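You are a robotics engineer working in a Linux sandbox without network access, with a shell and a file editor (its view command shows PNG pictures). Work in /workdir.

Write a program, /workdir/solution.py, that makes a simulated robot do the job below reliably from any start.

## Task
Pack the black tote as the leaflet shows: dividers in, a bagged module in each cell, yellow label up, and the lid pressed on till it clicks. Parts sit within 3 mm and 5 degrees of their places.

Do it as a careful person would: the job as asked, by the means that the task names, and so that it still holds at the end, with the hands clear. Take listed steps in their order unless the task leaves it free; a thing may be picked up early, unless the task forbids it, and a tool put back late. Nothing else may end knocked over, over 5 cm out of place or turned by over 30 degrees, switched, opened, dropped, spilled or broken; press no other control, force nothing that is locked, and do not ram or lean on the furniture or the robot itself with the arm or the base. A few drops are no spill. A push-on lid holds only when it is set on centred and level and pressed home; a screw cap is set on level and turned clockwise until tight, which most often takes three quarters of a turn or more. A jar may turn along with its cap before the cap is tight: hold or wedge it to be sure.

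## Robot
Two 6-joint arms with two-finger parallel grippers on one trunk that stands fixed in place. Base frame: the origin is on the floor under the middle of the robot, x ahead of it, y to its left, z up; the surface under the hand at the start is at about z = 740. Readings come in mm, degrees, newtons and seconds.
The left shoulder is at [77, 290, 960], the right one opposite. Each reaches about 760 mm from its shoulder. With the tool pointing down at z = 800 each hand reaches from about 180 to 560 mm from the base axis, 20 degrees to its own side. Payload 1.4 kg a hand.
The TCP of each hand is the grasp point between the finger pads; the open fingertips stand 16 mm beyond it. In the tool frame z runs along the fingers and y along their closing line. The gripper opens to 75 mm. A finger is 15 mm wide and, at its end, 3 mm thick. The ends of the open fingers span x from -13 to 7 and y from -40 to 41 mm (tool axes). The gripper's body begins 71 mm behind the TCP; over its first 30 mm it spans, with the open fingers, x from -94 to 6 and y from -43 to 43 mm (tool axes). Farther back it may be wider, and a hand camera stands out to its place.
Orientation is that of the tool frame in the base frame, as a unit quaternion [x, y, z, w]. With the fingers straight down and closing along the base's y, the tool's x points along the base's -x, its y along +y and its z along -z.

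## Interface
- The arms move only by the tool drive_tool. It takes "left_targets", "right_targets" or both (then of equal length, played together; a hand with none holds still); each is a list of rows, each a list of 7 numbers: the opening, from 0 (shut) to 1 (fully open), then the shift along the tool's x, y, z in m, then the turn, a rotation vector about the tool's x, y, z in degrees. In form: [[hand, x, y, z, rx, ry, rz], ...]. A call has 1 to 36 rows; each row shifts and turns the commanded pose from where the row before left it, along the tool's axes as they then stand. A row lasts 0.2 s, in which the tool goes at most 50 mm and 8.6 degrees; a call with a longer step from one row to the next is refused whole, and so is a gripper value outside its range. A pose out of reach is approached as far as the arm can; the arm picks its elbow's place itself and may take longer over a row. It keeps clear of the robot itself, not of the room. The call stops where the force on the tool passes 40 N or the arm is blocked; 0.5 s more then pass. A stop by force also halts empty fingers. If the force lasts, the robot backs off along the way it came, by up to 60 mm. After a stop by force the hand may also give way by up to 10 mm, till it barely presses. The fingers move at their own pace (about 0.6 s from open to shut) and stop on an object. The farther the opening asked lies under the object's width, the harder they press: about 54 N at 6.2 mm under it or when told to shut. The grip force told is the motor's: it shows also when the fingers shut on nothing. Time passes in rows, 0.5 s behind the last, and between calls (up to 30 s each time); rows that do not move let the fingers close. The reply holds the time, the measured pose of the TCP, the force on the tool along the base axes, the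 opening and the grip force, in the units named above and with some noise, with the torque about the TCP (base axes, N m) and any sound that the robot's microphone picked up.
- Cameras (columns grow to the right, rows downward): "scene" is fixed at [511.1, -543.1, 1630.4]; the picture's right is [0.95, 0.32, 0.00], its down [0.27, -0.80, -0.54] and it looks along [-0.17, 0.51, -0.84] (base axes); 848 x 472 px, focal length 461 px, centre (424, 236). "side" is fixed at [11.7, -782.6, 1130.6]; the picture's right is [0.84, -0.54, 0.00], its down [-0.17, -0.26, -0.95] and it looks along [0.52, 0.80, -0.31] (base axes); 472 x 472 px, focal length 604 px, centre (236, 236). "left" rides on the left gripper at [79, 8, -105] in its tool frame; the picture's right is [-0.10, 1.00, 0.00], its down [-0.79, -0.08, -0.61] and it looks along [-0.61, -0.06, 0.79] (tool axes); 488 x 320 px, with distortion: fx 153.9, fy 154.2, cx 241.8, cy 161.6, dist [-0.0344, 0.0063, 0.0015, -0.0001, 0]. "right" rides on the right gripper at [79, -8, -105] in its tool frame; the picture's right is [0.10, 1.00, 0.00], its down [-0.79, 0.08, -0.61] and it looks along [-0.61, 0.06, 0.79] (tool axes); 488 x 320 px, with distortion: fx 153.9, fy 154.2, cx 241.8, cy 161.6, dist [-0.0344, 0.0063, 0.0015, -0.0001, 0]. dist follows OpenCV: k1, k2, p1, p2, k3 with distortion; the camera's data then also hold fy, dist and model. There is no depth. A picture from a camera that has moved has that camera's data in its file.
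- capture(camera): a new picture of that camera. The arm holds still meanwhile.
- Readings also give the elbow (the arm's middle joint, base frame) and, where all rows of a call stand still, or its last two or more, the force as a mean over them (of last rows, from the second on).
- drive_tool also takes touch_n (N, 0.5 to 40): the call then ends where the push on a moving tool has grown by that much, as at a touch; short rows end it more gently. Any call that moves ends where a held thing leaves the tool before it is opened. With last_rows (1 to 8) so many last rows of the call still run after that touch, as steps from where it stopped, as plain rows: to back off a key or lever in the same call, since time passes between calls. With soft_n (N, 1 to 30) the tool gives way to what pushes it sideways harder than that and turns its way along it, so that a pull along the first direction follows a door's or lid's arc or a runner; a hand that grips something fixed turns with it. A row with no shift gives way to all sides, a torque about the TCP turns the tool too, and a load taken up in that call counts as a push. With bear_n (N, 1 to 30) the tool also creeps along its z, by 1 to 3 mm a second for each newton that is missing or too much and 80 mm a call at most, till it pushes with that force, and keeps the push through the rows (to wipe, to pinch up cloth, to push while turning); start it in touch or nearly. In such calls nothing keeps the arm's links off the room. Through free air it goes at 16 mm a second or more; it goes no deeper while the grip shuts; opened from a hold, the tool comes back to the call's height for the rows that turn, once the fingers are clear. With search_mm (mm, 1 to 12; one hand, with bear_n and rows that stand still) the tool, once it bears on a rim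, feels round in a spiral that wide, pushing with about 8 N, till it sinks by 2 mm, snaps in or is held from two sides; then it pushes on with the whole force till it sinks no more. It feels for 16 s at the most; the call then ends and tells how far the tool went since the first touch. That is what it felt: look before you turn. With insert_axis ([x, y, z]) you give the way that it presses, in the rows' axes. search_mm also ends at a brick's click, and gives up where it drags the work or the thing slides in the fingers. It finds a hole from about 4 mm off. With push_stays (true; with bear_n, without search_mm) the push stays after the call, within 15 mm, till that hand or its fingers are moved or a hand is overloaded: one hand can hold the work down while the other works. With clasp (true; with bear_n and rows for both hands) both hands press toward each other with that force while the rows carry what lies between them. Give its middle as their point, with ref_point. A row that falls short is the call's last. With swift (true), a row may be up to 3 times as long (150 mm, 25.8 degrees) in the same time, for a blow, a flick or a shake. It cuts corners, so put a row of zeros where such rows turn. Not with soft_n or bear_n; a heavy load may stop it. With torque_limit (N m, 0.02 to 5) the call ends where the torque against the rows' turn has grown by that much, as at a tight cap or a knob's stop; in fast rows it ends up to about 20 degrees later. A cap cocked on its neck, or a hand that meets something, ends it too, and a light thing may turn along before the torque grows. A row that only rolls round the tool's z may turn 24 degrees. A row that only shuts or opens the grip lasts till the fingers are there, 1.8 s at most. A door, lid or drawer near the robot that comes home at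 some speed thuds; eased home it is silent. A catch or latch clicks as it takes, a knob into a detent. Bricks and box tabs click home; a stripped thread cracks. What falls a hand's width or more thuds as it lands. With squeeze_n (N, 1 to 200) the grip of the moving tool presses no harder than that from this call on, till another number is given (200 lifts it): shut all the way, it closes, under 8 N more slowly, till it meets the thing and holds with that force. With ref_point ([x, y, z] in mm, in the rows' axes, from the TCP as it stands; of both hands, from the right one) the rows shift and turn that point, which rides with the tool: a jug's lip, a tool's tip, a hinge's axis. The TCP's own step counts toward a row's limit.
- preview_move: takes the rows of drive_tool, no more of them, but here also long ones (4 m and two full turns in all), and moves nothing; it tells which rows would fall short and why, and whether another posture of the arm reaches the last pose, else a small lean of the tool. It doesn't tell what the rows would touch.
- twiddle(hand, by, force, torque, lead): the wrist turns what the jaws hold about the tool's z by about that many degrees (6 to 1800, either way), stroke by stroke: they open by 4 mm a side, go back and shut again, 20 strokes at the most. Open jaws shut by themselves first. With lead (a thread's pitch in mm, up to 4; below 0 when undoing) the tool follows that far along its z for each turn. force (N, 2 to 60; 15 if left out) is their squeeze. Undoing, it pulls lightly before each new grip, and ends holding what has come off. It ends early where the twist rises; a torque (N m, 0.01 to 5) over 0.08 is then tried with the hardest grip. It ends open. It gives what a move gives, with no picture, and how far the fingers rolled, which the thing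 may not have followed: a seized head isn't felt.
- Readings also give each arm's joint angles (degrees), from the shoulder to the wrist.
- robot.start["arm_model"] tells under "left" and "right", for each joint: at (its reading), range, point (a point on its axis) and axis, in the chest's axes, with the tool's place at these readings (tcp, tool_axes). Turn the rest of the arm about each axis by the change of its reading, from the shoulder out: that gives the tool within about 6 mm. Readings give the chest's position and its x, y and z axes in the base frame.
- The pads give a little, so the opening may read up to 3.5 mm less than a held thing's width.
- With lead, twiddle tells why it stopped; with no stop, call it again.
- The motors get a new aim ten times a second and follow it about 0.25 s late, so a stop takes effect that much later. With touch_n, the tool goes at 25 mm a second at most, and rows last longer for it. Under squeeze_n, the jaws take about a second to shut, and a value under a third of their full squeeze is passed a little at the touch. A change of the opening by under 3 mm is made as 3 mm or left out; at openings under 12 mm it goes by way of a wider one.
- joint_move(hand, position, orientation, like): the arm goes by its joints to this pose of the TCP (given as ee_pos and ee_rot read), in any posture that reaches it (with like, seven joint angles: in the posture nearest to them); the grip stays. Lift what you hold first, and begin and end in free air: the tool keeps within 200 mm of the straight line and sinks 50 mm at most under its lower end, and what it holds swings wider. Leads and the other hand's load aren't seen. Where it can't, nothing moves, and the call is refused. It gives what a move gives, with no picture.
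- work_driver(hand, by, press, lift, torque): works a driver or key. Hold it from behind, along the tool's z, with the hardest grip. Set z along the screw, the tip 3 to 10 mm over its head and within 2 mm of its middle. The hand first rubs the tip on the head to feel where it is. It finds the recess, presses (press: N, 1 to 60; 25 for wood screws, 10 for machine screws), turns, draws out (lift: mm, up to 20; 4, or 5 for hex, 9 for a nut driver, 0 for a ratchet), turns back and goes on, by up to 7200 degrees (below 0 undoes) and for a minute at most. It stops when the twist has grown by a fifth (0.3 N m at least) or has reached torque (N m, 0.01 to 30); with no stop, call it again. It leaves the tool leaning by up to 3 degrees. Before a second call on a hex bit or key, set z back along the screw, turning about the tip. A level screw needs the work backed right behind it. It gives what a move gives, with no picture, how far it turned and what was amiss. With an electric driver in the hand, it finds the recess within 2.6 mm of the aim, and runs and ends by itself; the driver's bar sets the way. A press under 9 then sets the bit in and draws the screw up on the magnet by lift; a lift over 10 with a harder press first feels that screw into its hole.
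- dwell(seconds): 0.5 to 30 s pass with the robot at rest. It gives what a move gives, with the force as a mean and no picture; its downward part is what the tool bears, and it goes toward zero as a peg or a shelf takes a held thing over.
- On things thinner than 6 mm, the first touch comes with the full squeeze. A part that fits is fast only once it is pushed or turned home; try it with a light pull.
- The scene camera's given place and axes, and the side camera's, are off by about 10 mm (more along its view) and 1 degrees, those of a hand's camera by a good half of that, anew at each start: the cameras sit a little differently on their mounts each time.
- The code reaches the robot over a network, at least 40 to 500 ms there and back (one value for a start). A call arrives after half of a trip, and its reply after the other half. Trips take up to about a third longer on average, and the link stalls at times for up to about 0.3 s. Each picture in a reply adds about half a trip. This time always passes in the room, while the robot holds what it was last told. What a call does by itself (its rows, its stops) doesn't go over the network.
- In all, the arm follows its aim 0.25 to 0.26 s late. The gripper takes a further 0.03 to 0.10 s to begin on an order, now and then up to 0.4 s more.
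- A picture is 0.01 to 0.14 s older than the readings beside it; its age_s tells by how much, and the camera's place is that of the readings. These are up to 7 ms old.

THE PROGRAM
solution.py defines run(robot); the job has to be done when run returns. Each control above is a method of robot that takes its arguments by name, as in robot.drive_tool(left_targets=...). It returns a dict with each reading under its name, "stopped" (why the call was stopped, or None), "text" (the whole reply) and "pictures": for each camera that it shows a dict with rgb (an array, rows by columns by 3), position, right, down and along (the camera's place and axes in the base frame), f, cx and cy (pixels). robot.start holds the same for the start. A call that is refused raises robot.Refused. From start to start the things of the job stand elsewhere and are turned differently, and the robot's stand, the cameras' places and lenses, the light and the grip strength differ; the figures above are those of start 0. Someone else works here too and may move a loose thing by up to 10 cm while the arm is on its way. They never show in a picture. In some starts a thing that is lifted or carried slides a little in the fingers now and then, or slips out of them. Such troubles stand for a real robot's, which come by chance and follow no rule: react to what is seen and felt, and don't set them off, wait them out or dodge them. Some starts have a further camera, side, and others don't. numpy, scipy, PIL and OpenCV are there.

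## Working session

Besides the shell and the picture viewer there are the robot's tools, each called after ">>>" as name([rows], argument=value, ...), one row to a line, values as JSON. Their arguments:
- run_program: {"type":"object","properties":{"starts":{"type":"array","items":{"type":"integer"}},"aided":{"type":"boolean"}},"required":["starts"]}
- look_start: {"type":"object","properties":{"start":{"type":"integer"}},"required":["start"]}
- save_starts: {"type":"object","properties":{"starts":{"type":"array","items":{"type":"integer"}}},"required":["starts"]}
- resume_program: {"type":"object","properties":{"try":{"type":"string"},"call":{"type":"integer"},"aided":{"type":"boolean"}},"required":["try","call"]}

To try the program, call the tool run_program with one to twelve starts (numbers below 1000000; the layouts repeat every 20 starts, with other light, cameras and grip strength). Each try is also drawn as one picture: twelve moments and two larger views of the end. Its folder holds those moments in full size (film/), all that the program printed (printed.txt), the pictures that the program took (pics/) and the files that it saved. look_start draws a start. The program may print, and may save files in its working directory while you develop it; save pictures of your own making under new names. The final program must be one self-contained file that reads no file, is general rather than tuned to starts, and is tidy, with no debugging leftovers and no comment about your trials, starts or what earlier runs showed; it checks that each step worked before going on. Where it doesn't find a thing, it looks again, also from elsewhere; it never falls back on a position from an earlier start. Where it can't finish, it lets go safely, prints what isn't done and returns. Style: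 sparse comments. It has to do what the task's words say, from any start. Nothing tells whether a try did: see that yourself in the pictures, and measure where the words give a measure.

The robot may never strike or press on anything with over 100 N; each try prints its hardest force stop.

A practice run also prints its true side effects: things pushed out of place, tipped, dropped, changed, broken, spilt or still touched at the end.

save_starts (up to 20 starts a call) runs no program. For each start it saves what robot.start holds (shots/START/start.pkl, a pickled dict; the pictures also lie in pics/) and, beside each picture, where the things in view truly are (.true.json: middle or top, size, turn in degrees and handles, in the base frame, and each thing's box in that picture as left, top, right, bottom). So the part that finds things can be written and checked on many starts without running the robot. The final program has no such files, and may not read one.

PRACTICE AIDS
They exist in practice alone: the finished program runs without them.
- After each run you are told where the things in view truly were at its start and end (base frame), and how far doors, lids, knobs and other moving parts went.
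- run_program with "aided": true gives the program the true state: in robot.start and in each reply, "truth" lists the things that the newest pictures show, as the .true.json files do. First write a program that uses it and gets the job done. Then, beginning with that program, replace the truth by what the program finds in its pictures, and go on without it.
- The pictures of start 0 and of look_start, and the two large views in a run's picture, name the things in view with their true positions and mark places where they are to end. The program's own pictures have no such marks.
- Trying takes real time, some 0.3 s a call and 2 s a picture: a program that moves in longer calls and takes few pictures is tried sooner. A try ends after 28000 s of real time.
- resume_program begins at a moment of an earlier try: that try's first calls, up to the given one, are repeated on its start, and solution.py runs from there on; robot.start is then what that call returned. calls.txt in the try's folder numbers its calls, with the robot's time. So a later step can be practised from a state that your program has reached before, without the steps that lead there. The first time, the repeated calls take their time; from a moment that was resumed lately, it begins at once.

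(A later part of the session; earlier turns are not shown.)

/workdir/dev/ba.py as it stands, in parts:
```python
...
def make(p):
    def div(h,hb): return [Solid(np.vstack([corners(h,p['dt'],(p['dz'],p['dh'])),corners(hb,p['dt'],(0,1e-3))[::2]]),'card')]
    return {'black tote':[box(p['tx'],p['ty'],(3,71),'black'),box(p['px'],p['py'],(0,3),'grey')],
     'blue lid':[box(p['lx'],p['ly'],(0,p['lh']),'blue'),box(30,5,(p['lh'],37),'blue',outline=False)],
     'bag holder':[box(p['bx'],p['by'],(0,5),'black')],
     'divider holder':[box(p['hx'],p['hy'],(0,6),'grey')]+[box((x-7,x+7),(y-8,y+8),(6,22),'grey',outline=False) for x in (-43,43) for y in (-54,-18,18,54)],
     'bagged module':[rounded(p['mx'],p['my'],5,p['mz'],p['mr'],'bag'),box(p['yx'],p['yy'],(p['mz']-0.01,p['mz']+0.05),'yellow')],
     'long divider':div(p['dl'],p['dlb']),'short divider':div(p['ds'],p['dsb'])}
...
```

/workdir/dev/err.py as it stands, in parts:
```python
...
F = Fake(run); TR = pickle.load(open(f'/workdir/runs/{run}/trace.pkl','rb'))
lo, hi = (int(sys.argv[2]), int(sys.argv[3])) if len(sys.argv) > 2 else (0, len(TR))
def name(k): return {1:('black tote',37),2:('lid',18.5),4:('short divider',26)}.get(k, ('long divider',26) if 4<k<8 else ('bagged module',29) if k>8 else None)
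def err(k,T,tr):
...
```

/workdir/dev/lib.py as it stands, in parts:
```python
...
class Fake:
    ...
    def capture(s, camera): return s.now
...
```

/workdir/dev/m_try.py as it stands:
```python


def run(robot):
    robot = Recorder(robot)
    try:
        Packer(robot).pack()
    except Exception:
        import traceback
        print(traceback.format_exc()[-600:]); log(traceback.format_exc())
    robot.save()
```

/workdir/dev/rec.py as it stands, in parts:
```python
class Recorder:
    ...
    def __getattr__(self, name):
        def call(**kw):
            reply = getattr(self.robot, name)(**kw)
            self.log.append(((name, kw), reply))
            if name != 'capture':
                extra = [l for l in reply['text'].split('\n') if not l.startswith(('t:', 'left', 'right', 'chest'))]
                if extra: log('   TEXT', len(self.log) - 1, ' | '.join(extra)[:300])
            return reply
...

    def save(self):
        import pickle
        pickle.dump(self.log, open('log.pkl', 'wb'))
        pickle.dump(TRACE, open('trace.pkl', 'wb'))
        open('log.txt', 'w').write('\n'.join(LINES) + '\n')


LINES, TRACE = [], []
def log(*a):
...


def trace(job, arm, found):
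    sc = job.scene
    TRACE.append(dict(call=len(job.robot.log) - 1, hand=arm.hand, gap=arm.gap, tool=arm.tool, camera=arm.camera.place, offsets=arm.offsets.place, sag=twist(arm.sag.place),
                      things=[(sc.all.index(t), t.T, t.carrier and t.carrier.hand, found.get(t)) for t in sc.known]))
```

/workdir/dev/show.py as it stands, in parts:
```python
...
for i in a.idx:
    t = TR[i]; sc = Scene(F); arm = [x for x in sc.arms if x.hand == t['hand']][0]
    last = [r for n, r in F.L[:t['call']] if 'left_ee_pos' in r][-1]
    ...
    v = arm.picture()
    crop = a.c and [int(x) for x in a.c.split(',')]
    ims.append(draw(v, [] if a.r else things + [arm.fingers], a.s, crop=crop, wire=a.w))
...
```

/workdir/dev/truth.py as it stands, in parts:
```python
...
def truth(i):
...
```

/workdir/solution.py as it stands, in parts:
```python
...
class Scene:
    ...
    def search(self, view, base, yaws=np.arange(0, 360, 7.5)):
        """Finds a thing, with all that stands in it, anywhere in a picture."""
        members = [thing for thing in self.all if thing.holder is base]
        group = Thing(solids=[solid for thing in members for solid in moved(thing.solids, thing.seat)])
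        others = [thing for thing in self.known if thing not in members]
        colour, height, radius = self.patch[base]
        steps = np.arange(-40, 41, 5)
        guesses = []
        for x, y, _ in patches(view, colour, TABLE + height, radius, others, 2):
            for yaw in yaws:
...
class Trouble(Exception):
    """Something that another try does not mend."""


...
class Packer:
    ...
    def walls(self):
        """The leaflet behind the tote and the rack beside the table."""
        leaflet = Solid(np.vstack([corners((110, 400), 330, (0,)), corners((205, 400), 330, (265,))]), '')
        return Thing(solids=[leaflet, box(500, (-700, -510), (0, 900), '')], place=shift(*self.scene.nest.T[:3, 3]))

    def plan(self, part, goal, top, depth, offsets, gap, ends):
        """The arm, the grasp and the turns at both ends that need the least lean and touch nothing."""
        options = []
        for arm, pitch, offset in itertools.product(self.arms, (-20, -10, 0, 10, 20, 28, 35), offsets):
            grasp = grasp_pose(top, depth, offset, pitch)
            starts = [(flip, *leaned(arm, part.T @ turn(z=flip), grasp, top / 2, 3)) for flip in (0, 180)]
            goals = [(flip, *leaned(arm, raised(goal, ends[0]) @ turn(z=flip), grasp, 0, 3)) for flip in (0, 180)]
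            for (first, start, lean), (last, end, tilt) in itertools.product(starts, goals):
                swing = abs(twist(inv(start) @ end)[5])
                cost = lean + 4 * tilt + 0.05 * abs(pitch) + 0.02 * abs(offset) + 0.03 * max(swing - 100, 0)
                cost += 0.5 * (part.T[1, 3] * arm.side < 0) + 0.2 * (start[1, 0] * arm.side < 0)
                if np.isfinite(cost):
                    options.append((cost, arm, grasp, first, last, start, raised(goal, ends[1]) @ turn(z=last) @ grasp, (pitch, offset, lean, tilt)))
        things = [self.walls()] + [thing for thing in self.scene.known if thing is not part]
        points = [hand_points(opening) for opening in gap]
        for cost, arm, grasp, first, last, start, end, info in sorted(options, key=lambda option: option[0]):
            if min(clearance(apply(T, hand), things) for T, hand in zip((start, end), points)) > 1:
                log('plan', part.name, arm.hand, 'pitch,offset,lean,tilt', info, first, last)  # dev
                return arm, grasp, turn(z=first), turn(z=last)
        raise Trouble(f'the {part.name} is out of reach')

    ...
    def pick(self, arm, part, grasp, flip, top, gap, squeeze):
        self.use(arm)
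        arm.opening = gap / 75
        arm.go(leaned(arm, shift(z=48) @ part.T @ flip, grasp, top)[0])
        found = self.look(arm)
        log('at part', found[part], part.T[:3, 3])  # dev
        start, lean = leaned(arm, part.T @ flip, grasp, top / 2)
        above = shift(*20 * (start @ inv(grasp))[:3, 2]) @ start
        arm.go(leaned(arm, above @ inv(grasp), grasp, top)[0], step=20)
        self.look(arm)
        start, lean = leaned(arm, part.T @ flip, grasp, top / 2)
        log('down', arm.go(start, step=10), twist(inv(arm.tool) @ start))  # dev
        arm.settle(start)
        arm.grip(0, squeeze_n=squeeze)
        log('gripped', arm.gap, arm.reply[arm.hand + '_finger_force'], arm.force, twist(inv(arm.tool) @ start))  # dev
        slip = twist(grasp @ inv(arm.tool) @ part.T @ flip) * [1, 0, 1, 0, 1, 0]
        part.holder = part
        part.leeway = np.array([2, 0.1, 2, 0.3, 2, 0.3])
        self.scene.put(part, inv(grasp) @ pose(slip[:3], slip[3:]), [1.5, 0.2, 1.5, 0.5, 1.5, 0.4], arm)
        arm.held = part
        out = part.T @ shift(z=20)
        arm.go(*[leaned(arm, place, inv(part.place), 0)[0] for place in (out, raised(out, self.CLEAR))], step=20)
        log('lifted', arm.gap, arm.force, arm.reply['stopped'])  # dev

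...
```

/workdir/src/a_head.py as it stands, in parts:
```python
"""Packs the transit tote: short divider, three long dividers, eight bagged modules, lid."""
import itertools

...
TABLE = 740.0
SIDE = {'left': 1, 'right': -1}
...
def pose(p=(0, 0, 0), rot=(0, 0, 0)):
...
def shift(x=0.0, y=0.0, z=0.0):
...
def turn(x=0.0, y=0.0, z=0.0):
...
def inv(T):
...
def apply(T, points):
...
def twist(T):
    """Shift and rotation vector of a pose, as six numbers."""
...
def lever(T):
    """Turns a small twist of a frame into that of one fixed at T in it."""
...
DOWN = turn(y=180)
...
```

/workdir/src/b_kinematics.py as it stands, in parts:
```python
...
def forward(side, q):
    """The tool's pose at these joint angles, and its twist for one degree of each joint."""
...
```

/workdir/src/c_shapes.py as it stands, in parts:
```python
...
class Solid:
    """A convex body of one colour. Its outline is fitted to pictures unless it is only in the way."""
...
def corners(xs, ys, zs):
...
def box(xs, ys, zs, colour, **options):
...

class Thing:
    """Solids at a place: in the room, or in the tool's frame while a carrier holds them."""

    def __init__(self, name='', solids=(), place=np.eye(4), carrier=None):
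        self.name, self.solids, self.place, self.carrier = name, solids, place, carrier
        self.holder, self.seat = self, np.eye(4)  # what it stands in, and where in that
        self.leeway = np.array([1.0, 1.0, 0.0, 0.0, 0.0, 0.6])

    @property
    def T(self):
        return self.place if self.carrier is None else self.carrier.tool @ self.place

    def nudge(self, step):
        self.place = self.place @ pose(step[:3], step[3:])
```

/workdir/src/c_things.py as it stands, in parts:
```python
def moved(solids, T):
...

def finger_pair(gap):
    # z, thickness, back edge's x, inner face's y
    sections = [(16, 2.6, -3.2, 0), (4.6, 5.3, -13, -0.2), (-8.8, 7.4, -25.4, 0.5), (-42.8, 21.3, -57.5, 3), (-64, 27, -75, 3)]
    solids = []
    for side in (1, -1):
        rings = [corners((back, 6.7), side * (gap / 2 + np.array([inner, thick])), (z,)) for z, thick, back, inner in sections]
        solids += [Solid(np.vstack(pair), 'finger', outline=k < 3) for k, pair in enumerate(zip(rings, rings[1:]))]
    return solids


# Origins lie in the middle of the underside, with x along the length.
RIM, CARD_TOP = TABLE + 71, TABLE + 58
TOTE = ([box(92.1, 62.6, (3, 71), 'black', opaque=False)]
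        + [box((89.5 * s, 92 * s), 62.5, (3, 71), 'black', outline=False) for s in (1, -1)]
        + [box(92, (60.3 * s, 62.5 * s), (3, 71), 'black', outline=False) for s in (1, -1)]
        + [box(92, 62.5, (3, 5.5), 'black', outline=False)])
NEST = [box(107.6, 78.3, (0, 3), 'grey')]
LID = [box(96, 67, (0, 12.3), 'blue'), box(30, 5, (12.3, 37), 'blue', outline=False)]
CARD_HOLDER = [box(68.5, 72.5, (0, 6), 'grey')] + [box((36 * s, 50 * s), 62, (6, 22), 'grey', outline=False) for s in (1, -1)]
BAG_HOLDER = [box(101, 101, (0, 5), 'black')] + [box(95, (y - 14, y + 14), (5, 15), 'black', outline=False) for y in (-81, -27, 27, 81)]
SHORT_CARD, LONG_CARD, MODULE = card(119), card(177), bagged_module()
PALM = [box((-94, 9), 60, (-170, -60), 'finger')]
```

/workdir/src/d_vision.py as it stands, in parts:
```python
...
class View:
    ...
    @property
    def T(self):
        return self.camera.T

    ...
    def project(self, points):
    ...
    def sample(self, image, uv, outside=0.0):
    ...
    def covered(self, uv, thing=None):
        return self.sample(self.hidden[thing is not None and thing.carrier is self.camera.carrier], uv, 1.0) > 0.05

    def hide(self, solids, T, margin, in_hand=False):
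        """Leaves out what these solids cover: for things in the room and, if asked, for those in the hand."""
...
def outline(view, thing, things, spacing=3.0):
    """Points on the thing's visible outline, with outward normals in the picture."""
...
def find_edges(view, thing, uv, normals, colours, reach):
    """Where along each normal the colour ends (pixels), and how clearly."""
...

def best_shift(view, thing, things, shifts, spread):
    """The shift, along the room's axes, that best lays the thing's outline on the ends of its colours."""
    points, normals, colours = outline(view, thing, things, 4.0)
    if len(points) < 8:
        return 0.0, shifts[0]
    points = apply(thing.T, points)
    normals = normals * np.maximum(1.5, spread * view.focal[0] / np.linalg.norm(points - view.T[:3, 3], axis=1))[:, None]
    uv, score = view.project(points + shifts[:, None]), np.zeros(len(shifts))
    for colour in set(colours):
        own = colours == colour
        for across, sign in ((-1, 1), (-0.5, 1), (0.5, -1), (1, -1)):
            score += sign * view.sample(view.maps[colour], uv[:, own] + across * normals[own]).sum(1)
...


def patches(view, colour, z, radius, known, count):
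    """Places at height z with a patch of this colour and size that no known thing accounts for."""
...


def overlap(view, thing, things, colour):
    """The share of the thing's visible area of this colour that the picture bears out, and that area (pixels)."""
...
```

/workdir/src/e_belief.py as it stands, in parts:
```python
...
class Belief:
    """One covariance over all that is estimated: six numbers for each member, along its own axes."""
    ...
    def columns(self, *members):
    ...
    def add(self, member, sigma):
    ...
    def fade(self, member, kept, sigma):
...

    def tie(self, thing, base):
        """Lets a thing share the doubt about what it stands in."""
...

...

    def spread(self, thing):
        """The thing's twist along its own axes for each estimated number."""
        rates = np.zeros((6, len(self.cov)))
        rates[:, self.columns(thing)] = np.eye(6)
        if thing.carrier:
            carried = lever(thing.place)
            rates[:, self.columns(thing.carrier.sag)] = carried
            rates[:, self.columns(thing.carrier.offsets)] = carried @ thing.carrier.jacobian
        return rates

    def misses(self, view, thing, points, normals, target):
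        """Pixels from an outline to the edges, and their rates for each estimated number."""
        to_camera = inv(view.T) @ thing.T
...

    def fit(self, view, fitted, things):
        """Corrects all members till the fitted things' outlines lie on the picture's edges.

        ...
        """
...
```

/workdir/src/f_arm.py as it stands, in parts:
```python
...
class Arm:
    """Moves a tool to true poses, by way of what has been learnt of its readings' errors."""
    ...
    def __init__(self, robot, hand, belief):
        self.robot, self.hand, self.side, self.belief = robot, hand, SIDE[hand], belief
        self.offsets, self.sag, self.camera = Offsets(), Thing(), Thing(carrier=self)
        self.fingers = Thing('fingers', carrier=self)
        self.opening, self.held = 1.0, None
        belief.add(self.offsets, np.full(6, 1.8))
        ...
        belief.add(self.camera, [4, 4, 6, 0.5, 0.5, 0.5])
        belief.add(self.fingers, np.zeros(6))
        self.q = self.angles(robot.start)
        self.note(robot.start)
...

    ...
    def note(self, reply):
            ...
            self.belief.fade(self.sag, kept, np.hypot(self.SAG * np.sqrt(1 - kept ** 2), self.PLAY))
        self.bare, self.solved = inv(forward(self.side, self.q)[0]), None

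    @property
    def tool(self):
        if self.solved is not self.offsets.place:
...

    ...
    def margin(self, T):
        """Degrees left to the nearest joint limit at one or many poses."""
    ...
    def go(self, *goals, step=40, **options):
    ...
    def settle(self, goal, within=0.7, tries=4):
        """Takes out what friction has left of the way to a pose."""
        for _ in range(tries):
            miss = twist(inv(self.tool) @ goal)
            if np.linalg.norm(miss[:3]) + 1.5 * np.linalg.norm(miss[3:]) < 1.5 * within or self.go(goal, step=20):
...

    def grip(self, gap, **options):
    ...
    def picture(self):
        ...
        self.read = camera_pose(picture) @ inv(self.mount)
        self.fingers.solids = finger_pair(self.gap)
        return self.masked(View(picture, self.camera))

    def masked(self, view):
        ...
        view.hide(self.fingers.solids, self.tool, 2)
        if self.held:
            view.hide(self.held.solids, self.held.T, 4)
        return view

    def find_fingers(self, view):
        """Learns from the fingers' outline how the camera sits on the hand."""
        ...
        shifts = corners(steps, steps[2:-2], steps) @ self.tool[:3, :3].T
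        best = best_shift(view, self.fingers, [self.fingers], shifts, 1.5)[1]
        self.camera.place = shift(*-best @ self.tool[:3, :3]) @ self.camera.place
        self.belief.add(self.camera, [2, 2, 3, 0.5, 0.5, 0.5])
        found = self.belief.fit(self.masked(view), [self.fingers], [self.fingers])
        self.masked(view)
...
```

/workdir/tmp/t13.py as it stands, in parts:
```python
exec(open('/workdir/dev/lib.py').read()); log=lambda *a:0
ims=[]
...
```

View /tmp/a.png

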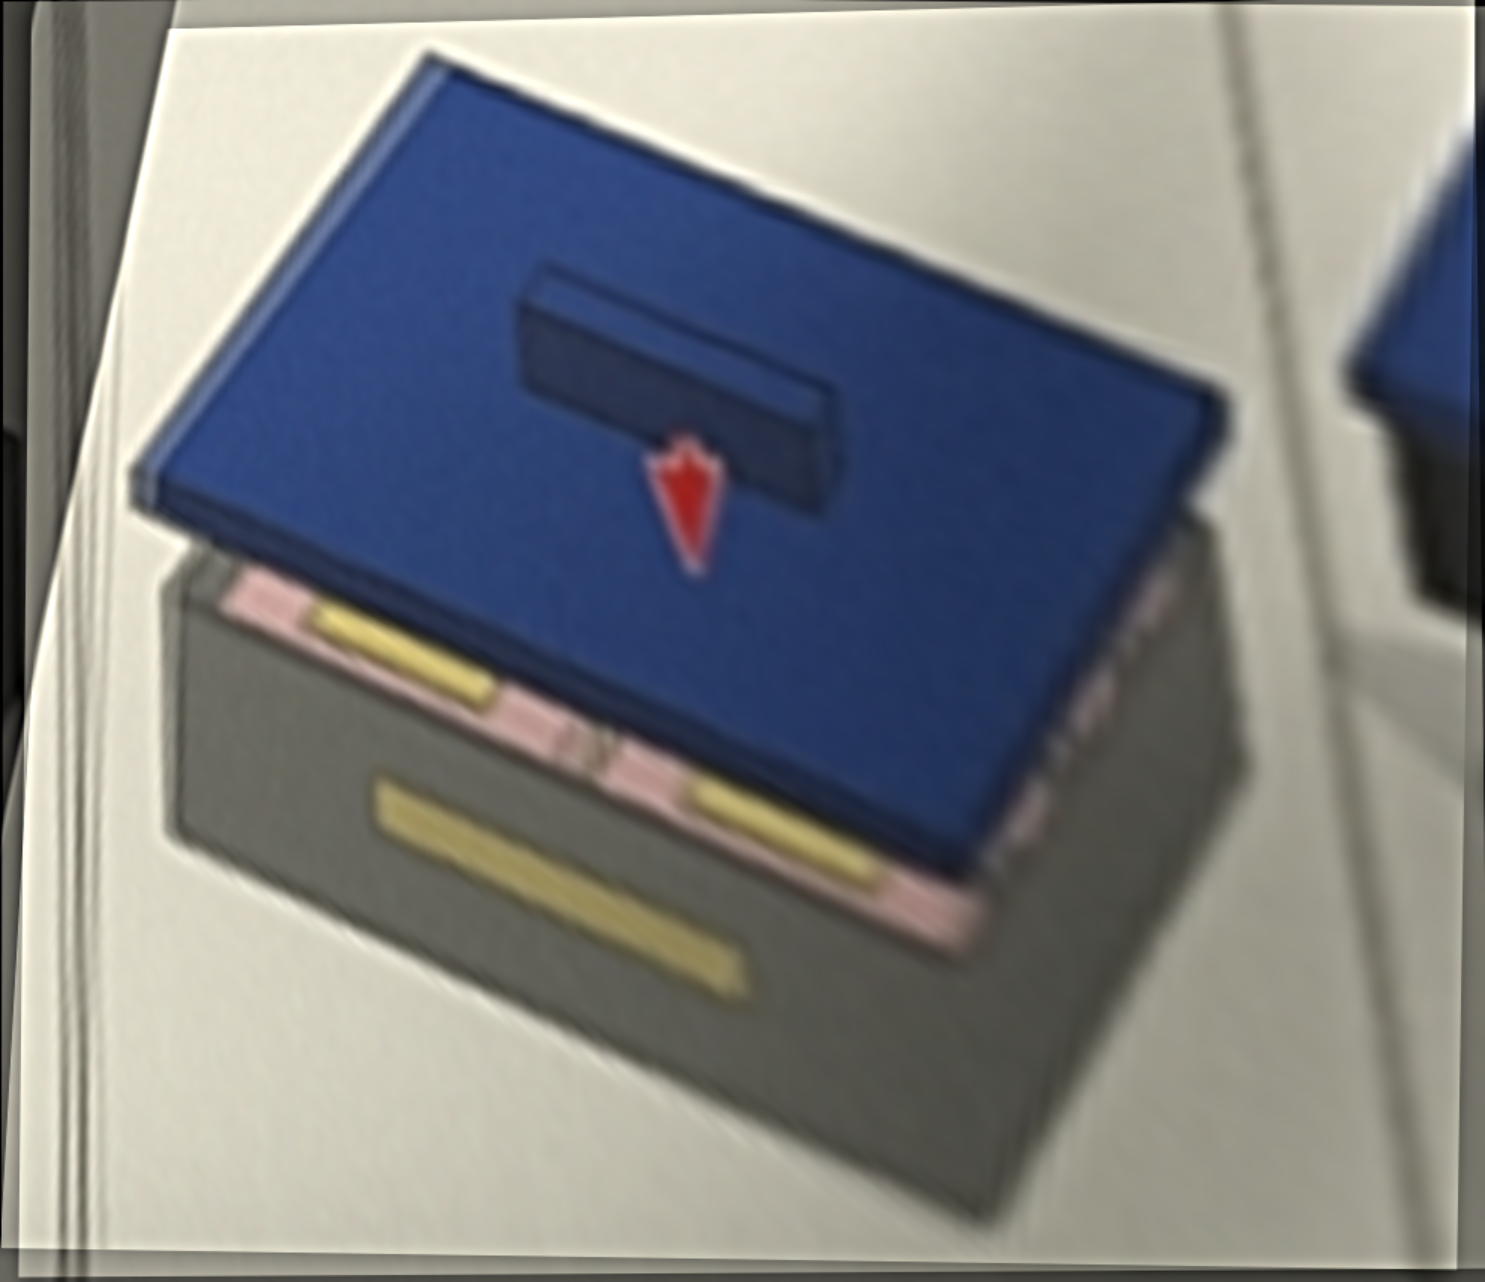

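```bash
cd /workdir
python3 - <<'EOF'
import re
def sub(path, old, new, count=1):
    s=open(path).read(); assert old in s, (path, old); open(path,'w').write(s.replace(old,new) if count==0 else s.replace(old,new,count))
# ---- things
s=open('src/c_shapes.py').read()
s=s[:s.index('class Thing:')]+'''class Thing:
    """Solids at a place in the room, or in the frame of a parent: a holder, the tote or a hand."""

    def __init__(self, name='', solids=(), parent=None, place=np.eye(4), leeway=(1, 1, 0, 0, 0, 0.6)):
        self.name, self.solids, self.parent, self.place = name, solids, parent, place
        self.leeway = np.array(leeway, float)

    @property
    def T(self):
        return self.place if self.parent is None else self.parent.T @ self.place

    def nudge(self, step):
        self.place = self.place @ pose(step[:3], step[3:])
'''
open('src/c_shapes.py','w').write(s)
sub('src/c_things.py', "RIM, CARD_TOP = TABLE + 71, TABLE + 58", "FLOOR, CARD_TOP, RIB_TOP, RIM = TABLE + np.array([7, 59, 62, 71])")
sub('src/c_things.py', "box(92.1, 62.6, (3, 71), 'black', opaque=False)", "box(92.5, 62.8, (3, 71), 'black', opaque=False)")
sub('src/c_things.py', "(3, 5.5), 'black'", "(3, 6.5), 'black'")
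sub('src/c_things.py', "PALM = [box((-94, 9), 60, (-170, -60), 'finger')]", """PALM = [box((-94, 9), 60, (-170, -60), 'finger')]
CAMERA = [box((62, 98), 26, (-125, -88), 'finger')]""")
# ---- vision
sub('src/d_vision.py', "thing.carrier is self.camera.carrier", "thing.parent is self.camera.parent")
s=open('src/d_vision.py').read()
a=s.index('def best_shift'); b=s.index('def patches')
s=s[:a]+'''def best_shift(views, thing, things, shifts, spread):
    """The shift, along the room's axes, that best lays the thing's outline on the ends of its colours."""
    score, count = np.zeros(len(shifts)), 0
    for view in views:
        points, normals, colours = outline(view, thing, things, 4.0)
        points = apply(thing.T, points)
        normals = normals * np.maximum(1.5, spread * view.focal[0] / np.linalg.norm(points - view.T[:3, 3], axis=1))[:, None]
        uv, count = view.project(points + shifts[:, None]), count + len(points)
        for colour in set(colours):
            own = colours == colour
            for across, sign in ((-1, 1), (-0.5, 1), (0.5, -1), (1, -1)):
                score += sign * view.sample(view.maps[colour], uv[:, own] + across * normals[own]).sum(1)
    best = np.argmax(score - 1e-3 * np.linalg.norm(shifts, axis=1))
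    return score[best] / (2 * count + 10), shifts[best]


'''+s[b:]
open('src/d_vision.py','w').write(s)
# ---- belief
s=open('src/e_belief.py').read()
a=s.index('    def tie('); b=s.index('    def save(')
s=s[:a]+s[b:]
a=s.index('    def spread('); b=s.index('    def misses(')
s=s[:a]+'''    def spread(self, thing):
        """The thing's twist along its own axes for each estimated number."""
        rates = np.zeros((6, len(self.cov)))
        if isinstance(thing, Arm):
            rates[:, self.columns(thing.sag, thing.offsets)] = np.hstack([np.eye(6), thing.jacobian])
        elif thing is not None:
            rates = lever(thing.place) @ self.spread(thing.parent)
            if thing in self.members:
                rates[:, self.columns(thing)] = np.eye(6)
        return rates

'''+s[b:]
a=s.index('    def fit(')
s=s[:a]+'''    def fit(self, pairs, things):
        """Corrects all members till, for each pair of a view and a thing, the outline lies on the picture's edges.

        Gives for each thing how many points of its outline were met, and how many are in view.
        """
        saved, one = self.save(), np.eye(len(self.cov))
        step, normal, reaches, tally = np.zeros(len(one)), 0 * one, {}, {}
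        while not reaches or max(reaches.values()) > 2:
            marks = {}
            for pair in pairs:
                view, thing = pair
                if tally.get(pair) == (0, 0):
                    continue
                points, normals, colours = outline(view, thing, things)
                if len(points) < 4:
                    reaches[pair], tally[pair] = 2, (0, 0)
                    continue
                uv = view.project(apply(thing.T, points))
                if pair in reaches:
                    reaches[pair] = max(2, int(0.65 * reaches[pair]))
                else:
                    rates = self.misses(view, thing, points, normals, uv)[1]
                    reaches[pair] = int(np.clip(3 + 2.5 * np.sqrt((rates @ self.cov * rates).sum(1).mean()), 3, 22))
                offset, weight = find_edges(view, thing, uv, normals, colours, reaches[pair])
                marks[pair] = points, normals, uv + offset[:, None] * normals, weight
            for tightness in (0.5, 0.25, 0.15):
                normal, pull = 0 * one, np.zeros(len(one))
                for pair, (points, normals, target, weight) in marks.items():
                    miss, rates = self.misses(*pair, points, normals, target)
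                    scale = max(0.5, tightness * reaches[pair])
                    trust = weight / (1 + (miss / scale) ** 2) ** 2 / (2 * scale) ** 2 / (1 + weight.sum() / 80)
                    normal += rates.T @ (rates * trust[:, None])
                    pull += rates.T @ (trust * miss)
                    tally[pair] = int(((weight > 0.3) & (np.abs(miss) < 1.2)).sum()), len(miss)
                step = self.cov @ np.linalg.solve(one + normal @ self.cov, pull + normal @ step)
                self.restore(saved)
                for member, own in zip(self.members, step.reshape(-1, 6)):
                    member.nudge(own)
        self.cov = np.linalg.solve(one + self.cov @ normal, self.cov)
        self.cov = (self.cov + self.cov.T) / 2
        found = collections.defaultdict(lambda: np.zeros(2, int))
        for (_, thing), counts in tally.items():
            found[thing] += counts
        return found


def share(found):
    return found[0] / max(found[1], 12)
'''
open('src/e_belief.py','w').write(s)
sub('src/a_head.py','import itertools','import collections\nimport itertools')
# ---- arm
p='src/f_arm.py'
sub(p,"Thing(carrier=self)","Thing(parent=self)"); sub(p,"Thing('fingers', carrier=self)","Thing('fingers', parent=self)")
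sub(p,"        belief.add(self.fingers, np.zeros(6))\n","")
sub(p,"    def tool(self):","    def T(self):"); sub(p,"self.tool","self.T",0)
sub(p,"""        self.bare, self.solved = inv(forward(self.side, self.q)[0]), None
""","""        self.bare, self.solved = inv(forward(self.side, self.q)[0]), None
        self.fingers.solids = finger_pair(self.gap)
""")
sub(p,"""        self.fingers.solids = finger_pair(self.gap)
        return self.masked""","""        return self.masked""")
sub(p,"best_shift(view, self.fingers","best_shift([view], self.fingers")
sub(p,"self.belief.fit(self.masked(view), [self.fingers], [self.fingers])","self.belief.fit([(self.masked(view), self.fingers)], [self.fingers])")
sub(p,"""        if self.held:
            view.hide(self.held.solids, self.held.T, 4)
""","""        view.hide(self.other.fingers.solids + PALM + CAMERA, self.other.T, 3, in_hand=True)
        if self.held:
            view.hide(self.held.solids, self.held.T, 4)
""")
sub(p,"self.opening, self.held = 1.0, None","self.opening, self.held, self.other = 1.0, None, None")
s=open('src/c_things.py').read()
s=s.replace("def finger_pair(gap):","@functools.lru_cache(64)\ndef finger_pair(gap):"); open('src/c_things.py','w').write(s)
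sub('src/a_head.py','import itertools','import functools\nimport itertools')
EOF
cat > src/g_scene.py <<'EOF'


# ---------------------------------------------------------------- what is where

STANDING, LEANING, GRIPPED = (1, 1, 0.2, 0.4, 0.1, 0.8), (1, 1, 0.2, 2.5, 0.1, 0.6), (2, 0.1, 2, 0.3, 2, 0.3)


class Part(Thing):
    """A thing to be packed, with the measures for gripping it."""

    def __init__(self, name, solids, height, thickness, depth, offsets, squeeze, **where):
        super().__init__(name, solids, **where)
        self.height, self.thickness, self.depth, self.offsets, self.squeeze = height, thickness, depth, offsets, squeeze


class Scene:
    def __init__(self, robot):
        self.belief = Belief()
        self.arms = [Arm(robot, hand, self.belief) for hand in SIDE]
        self.arms[0].other, self.arms[1].other = self.arms[::-1]
        self.nest = Thing('nest', NEST, leeway=np.zeros(6))
        self.tote = Thing('tote', TOTE, self.nest)
        self.lid = Part('lid', LID, 37, 10, 20, (0,), 200)
        self.card_holder, self.bag_holder = Thing('divider holder', CARD_HOLDER), Thing('bag holder', BAG_HOLDER)
        self.short, *self.longs = [
            Part(name, solids, 52, 3, 18, (0, -28, 28, -45, 45, -62, 62), 200,
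                 parent=self.card_holder, place=shift(0, y - 0.2, 6) @ turn(x=lean), leeway=LEANING)
            for name, solids, y, lean in [('short divider', SHORT_CARD, -54, 3.7)] + [('long divider', LONG_CARD, y, -3) for y in (-18, 18, 54)]]
        self.modules = [Part('module', MODULE, 58, 21, 17, (0,), 40, parent=self.bag_holder, place=shift(x, y, 5), leeway=STANDING)
                        for x in (-52, 52) for y in (-81, -27, 27, 81)]
        self.all = [self.nest, self.tote, self.lid, self.card_holder, self.short, *self.longs, self.bag_holder, *self.modules]
        # colour, height and radius of the patch by which each is found
        self.patch = {self.lid: ('blue', 12, 80), self.nest: ('black', 45, 75),
                      self.card_holder: ('card', 40, 65), self.bag_holder: ('bag', 45, 95)}

    @property
    def known(self):
        return [thing for thing in self.all if thing in self.belief.members]

    def put(self, thing, parent, place, sigma):
        thing.parent, thing.place = parent, place
        self.belief.add(thing, sigma)

    def fit(self, views, fitted, others=None):
        fingers = [view.camera.parent.fingers for view in views]
        things = list(dict.fromkeys(fingers + fitted + (self.known if others is None else others)))
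        return self.belief.fit([*zip(views, fingers), *itertools.product(views, fitted)], things)

    def read(self, views):
        """Corrects all known things by these pictures, except those that they do not bear out."""
        for thing in self.known:
            self.belief.fade(thing, 1.0, 0.15 * thing.leeway)
        saved = self.belief.save()
        found = self.fit(views, self.known)
        for part in [arm.held for arm in self.arms if arm.held]:
            unmoved, slid = self.belief.save(), self.slid(views, part)
            if np.abs(twist(inv(part.place) @ slid)).max() > 1.5:
                self.belief.restore(saved)
                self.put(part, part.parent, slid, GRIPPED)
                prior, again = self.belief.save(), self.fit(views, self.known)
                log('slid?', twist(inv(unmoved[1][unmoved[0].index(part)]) @ part.place), tuple(found[part]), tuple(again[part]))  # dev
                if share(again[part]) > share(found[part]) + 0.03:
                    saved, found = prior, again
                else:
                    self.belief.restore(unmoved)
        sound = [thing for thing in self.known if share(found[thing]) > 0.3]
        if any(found[thing][0] > 5 for thing in self.known if thing not in sound):
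            self.belief.restore(saved)
            found.update(self.fit(views, sound))
        return found

    def slid(self, views, part):
        """The place between the fingers that suits a held part best."""
        place, axes, guesses = part.place, part.parent.T[:3, :3], []
        steps = np.arange(-14, 14.1, 1)
        for angle in (0, -2, 2, -4, 4, -7, 7, -10, 10, -14, 14, -18, 18, -22, 22, -27, 27):
            part.place = turn(y=angle) @ place
            score, best = best_shift(views, part, self.known, corners(steps, (0,), steps) @ axes.T, 1.5)
            guesses.append((score - 0.001 * abs(angle), shift(*best @ axes) @ part.place))
        part.place = place
        return max(guesses, key=lambda guess: guess[0])[1]

    def search(self, view, base, yaws=np.arange(0, 360, 7.5)):
        """Finds a thing, with all that stands in it, anywhere in a picture."""
        inside = [thing for thing in self.all if thing.parent is base]
        group = Thing('', base.solids + [solid for thing in inside for solid in moved(thing.solids, thing.place)], base)
        others = [thing for thing in self.known if thing is not base and thing not in inside]
        colour, height, radius = self.patch[base]
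        steps, saved, guesses, outcomes = np.arange(-40, 41, 5), self.belief.save(), [], []
        for x, y, _ in patches(view, colour, TABLE + height, radius, others, 2):
            for yaw in yaws:
                base.place = shift(x, y, TABLE) @ turn(z=yaw)
                score, best = best_shift([view], group, [group, *others], corners(steps, steps, (0,)), 5)
                guesses.append((score, shift(*best) @ base.place))
            if max(guess[0] for guess in guesses) > 0.5:
                break
        for score, place in sorted(guesses, key=lambda guess: -guess[0])[:4]:
            self.put(base, None, place, [20, 20, 0, 0, 0, 6])
            found = self.fit([view], [group], others)[group]
            filled = overlap(view, group, [group], colour)[0]
            outcomes.append((filled * found[0] / (found[1] + 15), self.belief.save()))
            self.belief.restore(saved)
        score, state = max(outcomes, key=lambda outcome: outcome[0], default=(0, None))
        log('search', base.name, score)  # dev
        self.belief.restore(state if score > 0.35 else saved)
        for thing in inside if score > 0.35 else ():
            self.belief.add(thing, 0.7 * thing.leeway)
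        return score > 0.35
EOF
cat > src/h_planning.py <<'EOF'


# ---------------------------------------------------------------- grasps

LEANS = np.array(sorted(np.arange(-40, 40.1, 0.25), key=abs))
TILTS = np.array([turn(x=angle) for angle in LEANS])
FLIPS = (np.eye(4), turn(z=180))


def grasp_pose(part, offset, pitch):
    """The tool in a part's frame. Pitch lowers the camera's side."""
    return shift(x=offset, z=part.height - part.depth + 16) @ turn(y=-pitch) @ DOWN


def leaned(arm, place, grasp, pivot=0.0, margin=1.5):
    """The tool's pose for a part at this place, and the least lean about the part's length that brings it in reach."""
    poses = place @ shift(z=pivot) @ TILTS @ shift(z=-pivot) @ grasp
    room = np.minimum(arm.margin(poses), margin)
    best = room.argmax()
    return poses[best], abs(LEANS[best]) if room[best] == margin else np.inf


@functools.lru_cache(64)
def hand_points(gap):
    solids = finger_pair(gap) + CAMERA + [box((-94, 6), 50, (-101, -68), '')]
    return np.vstack([np.linspace(a, b, int(np.linalg.norm(b - a) / 3) + 2) for solid in solids for a, b in solid.ends])


def clearance(points, things):
    gaps = [points[:, 2].min() - TABLE]
    for thing in things:
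        local = apply(inv(thing.T), points)
        gaps += [solid.distance(local).min() for solid in thing.solids if solid.opaque]
    return min(gaps)
EOF
cat > src/i_job.py <<'EOF'


# ---------------------------------------------------------------- the job

class Trouble(Exception):
    """Something that another try does not mend."""


def raised(T, z):
    return shift(z=z - T[2, 3]) @ T


class Packer:
    CLEAR = RIM + 18  # a part's underside while it is carried

    def __init__(self, robot):
        self.robot, self.scene = robot, Scene(robot)
        self.arms, self.watcher = self.scene.arms, None

    def park(self, arm):
        goal = shift(220, 400 * arm.side, 980) @ DOWN
        if np.linalg.norm(arm.T[:3, 3] - goal[:3, 3]) > 40:
            arm.go(goal)
        if arm is self.watcher:
            self.watcher = None

    def look(self, *arms):
        self.views = [arm.picture() for arm in arms if arm]
        found = self.scene.read(self.views)
        trace(self, found)  # dev
        return found

    def survey(self):
        scene = self.scene
        for arm in self.arms:
            self.park(arm)
        for arm in self.arms[::-1]:
            arm.opening = 1.0
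            arm.go(shift(330, 170 * arm.side, 1020) @ turn(y=-10) @ DOWN)
            if not arm.find_fingers(arm.picture()):
                raise Trouble('fingers')
            arm.grip(15)
            for x, y, pitch in ((330, 170, 10), (400, 250, 25)):
                if x > 330:
                    arm.go(shift(x, y * arm.side, 1010) @ turn(y=-pitch) @ DOWN)
                self.look(arm)
                for base in (scene.lid, scene.nest, scene.card_holder if arm.side > 0 else scene.bag_holder):
                    if base not in scene.known:
                        scene.search(self.views[0], base)
            self.park(arm)

    def watch(self, arm):
        """Stands a hand in front of the tote, with the tote at the side of its camera's view."""
        if self.watcher is arm:
            return
        spot, options = shift(*self.scene.tote.T[:2, 3], 875), []
        for bearing, distance, pitch in itertools.product((25, 35, 45), (270, 250), (15, 5, -5)):
            eye = spot @ turn(z=-bearing * arm.side) @ shift(x=-distance)
            goal = eye @ turn(z=40 * arm.side) @ shift(x=100) @ turn(y=-pitch) @ DOWN
            options.append((min(arm.margin(goal), 8), -len(options), goal))
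        arm.opening = 0.2
        arm.go(max(options)[2])
        log('watch', arm.hand, max(options)[:2])  # dev
        self.watcher = arm

    def walls(self):
        """The leaflet behind the tote and the rack beside the table."""
        leaflet = Solid(np.vstack([corners((110, 400), 330, (0,)), corners((205, 400), 330, (265,))]), '')
        return Thing(solids=[leaflet, box(500, (-700, -510), (0, 900), '')], place=shift(*self.scene.nest.T[:3, 3]))

    def room(self, T, gap, but):
        return clearance(apply(T, hand_points(gap)), [self.walls()] + [thing for thing in self.scene.known if thing is not but])

    def plan(self, parts, seat, lowest):
        """The part, arm, grasp and turn of the seat that need the least lean and touch nothing."""
        options, goal = [], self.scene.tote.T @ seat
        for arm, pitch, offset in itertools.product(self.arms, (-20, -10, 0, 10, 20, 28, 35), parts[0].offsets):
            grasp = grasp_pose(parts[0], offset, pitch)
            ends = [(flip, *leaned(arm, raised(goal, max(RIB_TOP, goal[2, 3])) @ flip, grasp, 0, 3)) for flip in FLIPS]
            for part, first in itertools.product(parts, FLIPS):
                start, lean = leaned(arm, shift(z=10) @ part.T @ first, grasp, part.height / 2, 3)
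                for last, end, tilt in ends:
                    swing = abs(twist(inv(start) @ end)[5])
                    cost = lean + 4 * tilt + 0.04 * abs(pitch - 10) + 0.02 * abs(offset) + 0.03 * max(swing - 100, 0)
                    cost += 0.5 * (part.T[1, 3] * arm.side < 0) + 0.2 * (start[1, 0] * arm.side < 0) + 0.3 * (arm is self.watcher)
                    if np.isfinite(cost):
                        options.append((cost + 0.001 * np.hypot(*(part.T - goal)[:2, 3]), part, arm, first @ grasp, last @ first, (pitch, offset, lean, tilt)))
        for cost, part, arm, grasp, flip, info in sorted(options, key=lambda option: option[0]):
            start = leaned(arm, part.T, grasp, part.height / 2)[0]
            end = leaned(arm, raised(goal, lowest) @ flip, grasp, 20)[0]
            if self.room(start, part.thickness + 21, part) > 2 and self.room(end, part.thickness + 5, part) > 1:
                log('plan', part.name, arm.hand, 'pitch,offset,lean,tilt', info)  # dev
                return part, arm, grasp, seat @ flip
        raise Trouble(f'the {parts[0].name} is out of reach')

    def pick(self, arm, part, grasp):
        over = lambda z: leaned(arm, part.T @ shift(z=z), grasp, part.height - part.depth)[0]
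        arm.opening = (part.thickness + 21) / 75
        arm.go(raised(over(50), max(over(50)[2, 3], RIM + 45)))
        for z, step in ((part.depth + 8, 15), (0, 8)):
            found = self.look(arm)
            log('at part', tuple(found[part]), part.T[:3, 3])  # dev
            if share(found[part]) < 0.4:
                raise Trouble('not seen')
            arm.go(over(z), step=step)
        arm.settle(over(0), 1.0)
        arm.grip(0, squeeze_n=part.squeeze)
        log('gripped', arm.gap, arm.reply[arm.hand + '_finger_force'], arm.force, twist(inv(arm.T) @ over(0)))  # dev
        if abs(arm.gap - part.thickness + 0.7) > 1.5:
            raise Trouble('missed')
        slip = twist(grasp @ inv(arm.T) @ part.T) * [1, 0, 1, 0, 1, 0]
        part.leeway, arm.held = np.array(GRIPPED), part
        self.scene.put(part, arm, inv(grasp) @ pose(slip[:3], slip[3:]), GRIPPED)
        out = part.T @ shift(z=20)
        self.carry(arm, out, raised(out, self.CLEAR), step=20)

    def aim(self, arm, place, pivot=0):
        return leaned(arm, place, inv(arm.held.place), pivot)[0]

    def carry(self, arm, *places, step=30):
        stop = arm.go(*[self.aim(arm, place) for place in places], step=step)
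        if stop or abs(arm.gap - arm.held.thickness + 0.7) > 1.5:
            raise Trouble(f'carry {stop} {arm.gap}')

    def check(self, arm, seat):
        part = arm.held
        found = self.look(arm, self.watcher)
        log('held', tuple(found[part]), tuple(found[self.scene.tote]), 'off', twist(inv(self.scene.tote.T @ seat) @ part.T))  # dev
        if share(found[part]) < 0.4 or share(found[self.scene.tote]) < 0.3:
            raise Trouble('not seen in hand')

    def steer(self, arm, seat, z):
        """The tool's pose with the held part straight above its seat."""
        return self.aim(arm, raised(self.scene.tote.T @ seat, z), max(0, CARD_TOP - z) / 2)

    def centre(self, arm, seat, within=0.6, tries=5):
        for _ in range(tries):
            goal = self.steer(arm, seat, arm.held.T[2, 3])
            miss = twist(inv(arm.held.T) @ goal @ arm.held.place)
            if np.hypot(*miss[:2]) + abs(miss[5]) + 0.3 * np.abs(miss[3:5]).sum() < 1.5 * within or arm.go(goal):
                break

    def lower(self, arm, seat, z, stride=6, push=7):
        """Lowers the held part step by step, steering it. Tells whether it got there."""
        part, behind = arm.held, 0.0
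        while part.T[2, 3] > z + 1.2:
            before = part.T[2, 3]
            aim = max(before - stride, z - 0.5)
            stop = arm.go(self.steer(arm, seat, aim), step=stride)
            behind = max(0.0, behind + part.T[2, 3] - aim)
            log('  low', twist(inv(self.scene.tote.T @ seat) @ part.T), arm.force, behind)  # dev
            if stop or arm.force[2] > push and behind > 8 or behind > 35:
                arm.go(shift(z=behind - 6) @ arm.T)
                return False
        return True

    def insert(self, parts, seat):
        scene = self.scene
        part, arm, grasp, seat = self.plan(parts, seat, FLOOR + (27 if parts[0] in scene.modules else 2))
        if self.watcher is arm:
            self.park(arm)
        if self.watcher is None:
            self.park(arm.other)
        self.pick(arm, part, grasp)
        self.watch(arm.other)
        self.carry(arm, raised(scene.tote.T @ seat, self.CLEAR))
        self.check(arm, seat)
        self.lower(arm, seat, RIM + 4, 8)
        self.centre(arm, seat)
        self.check(arm, seat)
        self.centre(arm, seat)
        if not self.lower(arm, seat, CARD_TOP - 12):
            self.check(arm, seat)
            raise Trouble('blocked')
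        self.check(arm, seat)
        gap = part.thickness + (4 if part in scene.modules else 8)
        end = next(z for z in np.arange(FLOOR, RIM) if self.room(self.steer(arm, seat, z), gap, part) > 1.5)
        down = self.lower(arm, seat, end)
        self.centre(arm, seat, 0.8, 3)
        log('release', down, end, twist(inv(scene.tote.T @ seat) @ part.T), arm.force)  # dev
        arm.grip(gap)
        grasp, arm.held = inv(part.place), None
        part.leeway = np.array([0.7, 0.7, 0.2, 0.4, 0.2, 0.5])
        held = part.T
        scene.put(part, scene.tote, seat, [2, 2, 2, 1.5, 1, 1.5])
        arm.go(leaned(arm, shift(z=25) @ held, grasp, part.height)[0], step=12)
        arm.opening = 0.6
        arm.go(leaned(arm, raised(held, RIM - 15), grasp, part.height)[0], step=20)
        found = self.look(arm, self.watcher)
        log('PLACED', part.name, tuple(found[part]), twist(inv(seat) @ part.place))  # dev
        parts.remove(part)

    def close(self):
        scene, lid = self.scene, self.scene.lid
        for arm in self.arms:
            self.park(arm)
        part, arm, grasp, seat = self.plan([lid], shift(z=62), RIM - 9)
        self.pick(arm, lid, grasp)
        self.carry(arm, raised(scene.tote.T @ seat, self.CLEAR))
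        self.watch(arm.other)
        self.check(arm, seat)
        self.lower(arm, seat, RIM + 5, 6)
        self.centre(arm, seat, 0.3)
        self.check(arm, seat)
        self.centre(arm, seat, 0.3)
        self.lower(arm, seat, RIM - 12, 4)
        self.check(arm, seat)
        for _ in range(10):
            stop = arm.go(shift(z=-10) @ arm.T, step=5)
            log('press', stop, twist(inv(scene.tote.T @ seat) @ lid.T), arm.force)  # dev
            if stop or arm.force[2] > 32 or 'click' in arm.reply['text']:
                break
        self.check(arm, seat)
        arm.grip(30)
        arm.held = None
        scene.put(lid, scene.tote, inv(scene.tote.T) @ lid.T, [1, 1, 2, 1, 1, 1])
        for _ in range(3):
            arm.go(shift(z=40) @ arm.T)
        found = self.look(arm, self.watcher)
        log('LID', tuple(found[lid]), twist(inv(seat) @ lid.place))  # dev
        for arm in self.arms:
            self.park(arm)

    def pack(self):
        scene = self.scene
        self.survey()
        along = turn(z=180 if scene.tote.T[1, 0] < 0 else 0) @ shift(z=FLOOR - TABLE)
        self.insert([scene.short], along @ turn(z=90))
        longs, modules = list(scene.longs), list(scene.modules)
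        for y in (-31, 0, 31):
            self.insert(longs, along @ shift(y=y))
        for x, y in itertools.product((43.8, -43.8), (-45.8, -15.5, 15.5, 45.8)):
            self.insert(modules, along @ shift(x, y))
        self.close()
EOF
python3 - <<'EOF'
s=open('/workdir/dev/rec.py').read()
s=s[:s.index('def trace')]+'''def trace(job, found):
    sc = job.scene
    for k, view in enumerate(job.views):
        arm = view.camera.parent
        TRACE.append(dict(call=len(job.robot.log) - len(job.views) + k, hand=arm.hand,
                          arms={a.hand: (a.camera.place, a.offsets.place, a.sag.place) for a in sc.arms},
                          things=[(sc.all.index(t), t.T, getattr(t.parent, 'hand', None), tuple(found[t])) for t in sc.known]))
'''
s=s.replace("if not l.startswith(('t:', 'left', 'right', 'chest'))]","if not l.startswith(('t:', 'left', 'right', 'chest', 'stops so far'))]")
s=s.replace("""            self.log.append(((name, kw), reply))
""","""            self.log.append(((name, kw), reply))
""")
open('/workdir/dev/rec.py','w').write(s)
open('/workdir/dev/m_try.py','w').write('''

def run(robot):
    robot = Recorder(robot)
    job = Packer(robot)
    try:
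        job.pack()
    except Exception as e:
        import traceback
        print(repr(e)[:200]); log(traceback.format_exc()[-900:])
        job.look(*job.arms); robot.capture(camera='scene')
    robot.save()
''')
s=open('/workdir/dev/lib.py').read()
s+='''
def find_run(key): return sorted(glob.glob(f'/workdir/runs/{key}*'))[0].split('/')[-1]
def restore(F, t):
    """scene, arm, view and things of a traced look"""
    sc = Scene(F); arm = [x for x in sc.arms if x.hand == t['hand']][0]
    last = [r for n, r in F.L[:t['call']] if 'left_ee_pos' in r][-1]
    for x in sc.arms:
        x.note(last); x.camera.place, x.offsets.place, x.sag.place = t['arms'][x.hand]
    F.now = F.L[t['call']][1]; arm.picture()
    for k, T, c, f in t['things']:
        th = sc.all[k]; a = [x for x in sc.arms if x.hand == c]
        if a: sc.put(th, a[0], inv(a[0].T) @ T, GRIPPED); a[0].held = th
        else: sc.put(th, None, T, th.leeway)
    return sc, arm, arm.picture()
'''
open('/workdir/dev/lib.py','w').write(s)
s=open('/workdir/dev/show.py').read()
a=s.index("    t = TR[i]"); b=s.index("    crop = a.c")
s=s[:a]+"    sc, arm, v = restore(F, TR[i]); things = sc.known\n"+s[b:]
open('/workdir/dev/show.py','w').write(s)
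EOF
./build.sh dev/m_try.py
```

```text
(no output)
```

>>> run_program(starts=[7], aided=true)

```text
start 7: the program ran to its end; ended at 496 s after 328 calls; force stops 0; side effects: bagged module is still touched; picture: runs/010_start7/film.png
truly, at the start (base frame, mm): short divider middle [350.0, 227.0, 772.0], turned -67.0 degrees; long divider middle [386.0, 242.0, 772.0], turned -67.0 degrees; long divider middle [419.0, 257.0, 772.0], turned -67.0 degrees; long divider middle [452.0, 271.0, 772.0], turned -67.0 degrees; bagged module middle [329.0, -246.0, 774.0], turned -125.0 degrees; bagged module middle [373.0, -278.0, 774.0], turned -125.0 degrees; bagged module middle [417.0, -309.0, 774.0], turned -125.0 degrees; bagged module middle [461.0, -340.0, 774.0], turned -125.0 degrees; bagged module middle [269.0, -331.0, 774.0], turned -125.0 degrees; bagged module middle [313.0, -362.0, 774.0], turned -125.0 degrees; bagged module middle [357.0, -394.0, 774.0], turned -125.0 degrees; bagged module middle [401.0, -425.0, 774.0], turned -125.0 degrees; blue lid middle [253.0, -31.0, 758.0], turned -89.0 degrees; black tote middle [430.0, -20.0, 777.0], turned -90.0 degrees; bag holder middle [365.0, -336.0, 747.0], turned -125.0 degrees; divider holder middle [402.0, 249.0, 751.0], turned -67.0 degrees
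truly, at the end (base frame, mm): short divider middle [431.0, -19.0, 773.0], turned 0.0 degrees; long divider middle [462.0, -19.0, 773.0], turned -90.0 degrees; long divider middle [431.0, -19.0, 773.0], turned -90.0 degrees; long divider middle [400.0, -19.0, 773.0], turned -90.0 degrees; bagged module middle [478.0, 25.0, 776.0], turned -90.0 degrees; bagged module middle [449.0, 23.0, 776.0], turned -90.0 degrees; bagged module middle [417.0, 25.0, 776.0], turned -90.0 degrees; bagged module middle [389.0, 20.0, 866.0], turned -91.0 degrees; bagged module middle [269.0, -331.0, 774.0], turned -125.0 degrees; bagged module middle [313.0, -362.0, 774.0], turned -125.0 degrees; bagged module middle [357.0, -394.0, 774.0], turned -125.0 degrees; bagged module middle [401.0, -425.0, 774.0], turned -125.0 degrees; blue lid middle [253.0, -31.0, 758.0], turned -89.0 degrees; black tote middle [431.0, -19.0, 777.0], turned -90.0 degrees; divider holder middle [402.0, 249.0, 751.0], turned -67.0 degrees; tote leaflet middle [670.0, 17.0, 873.0], turned -102.0 degrees
Trouble('blocked')
```

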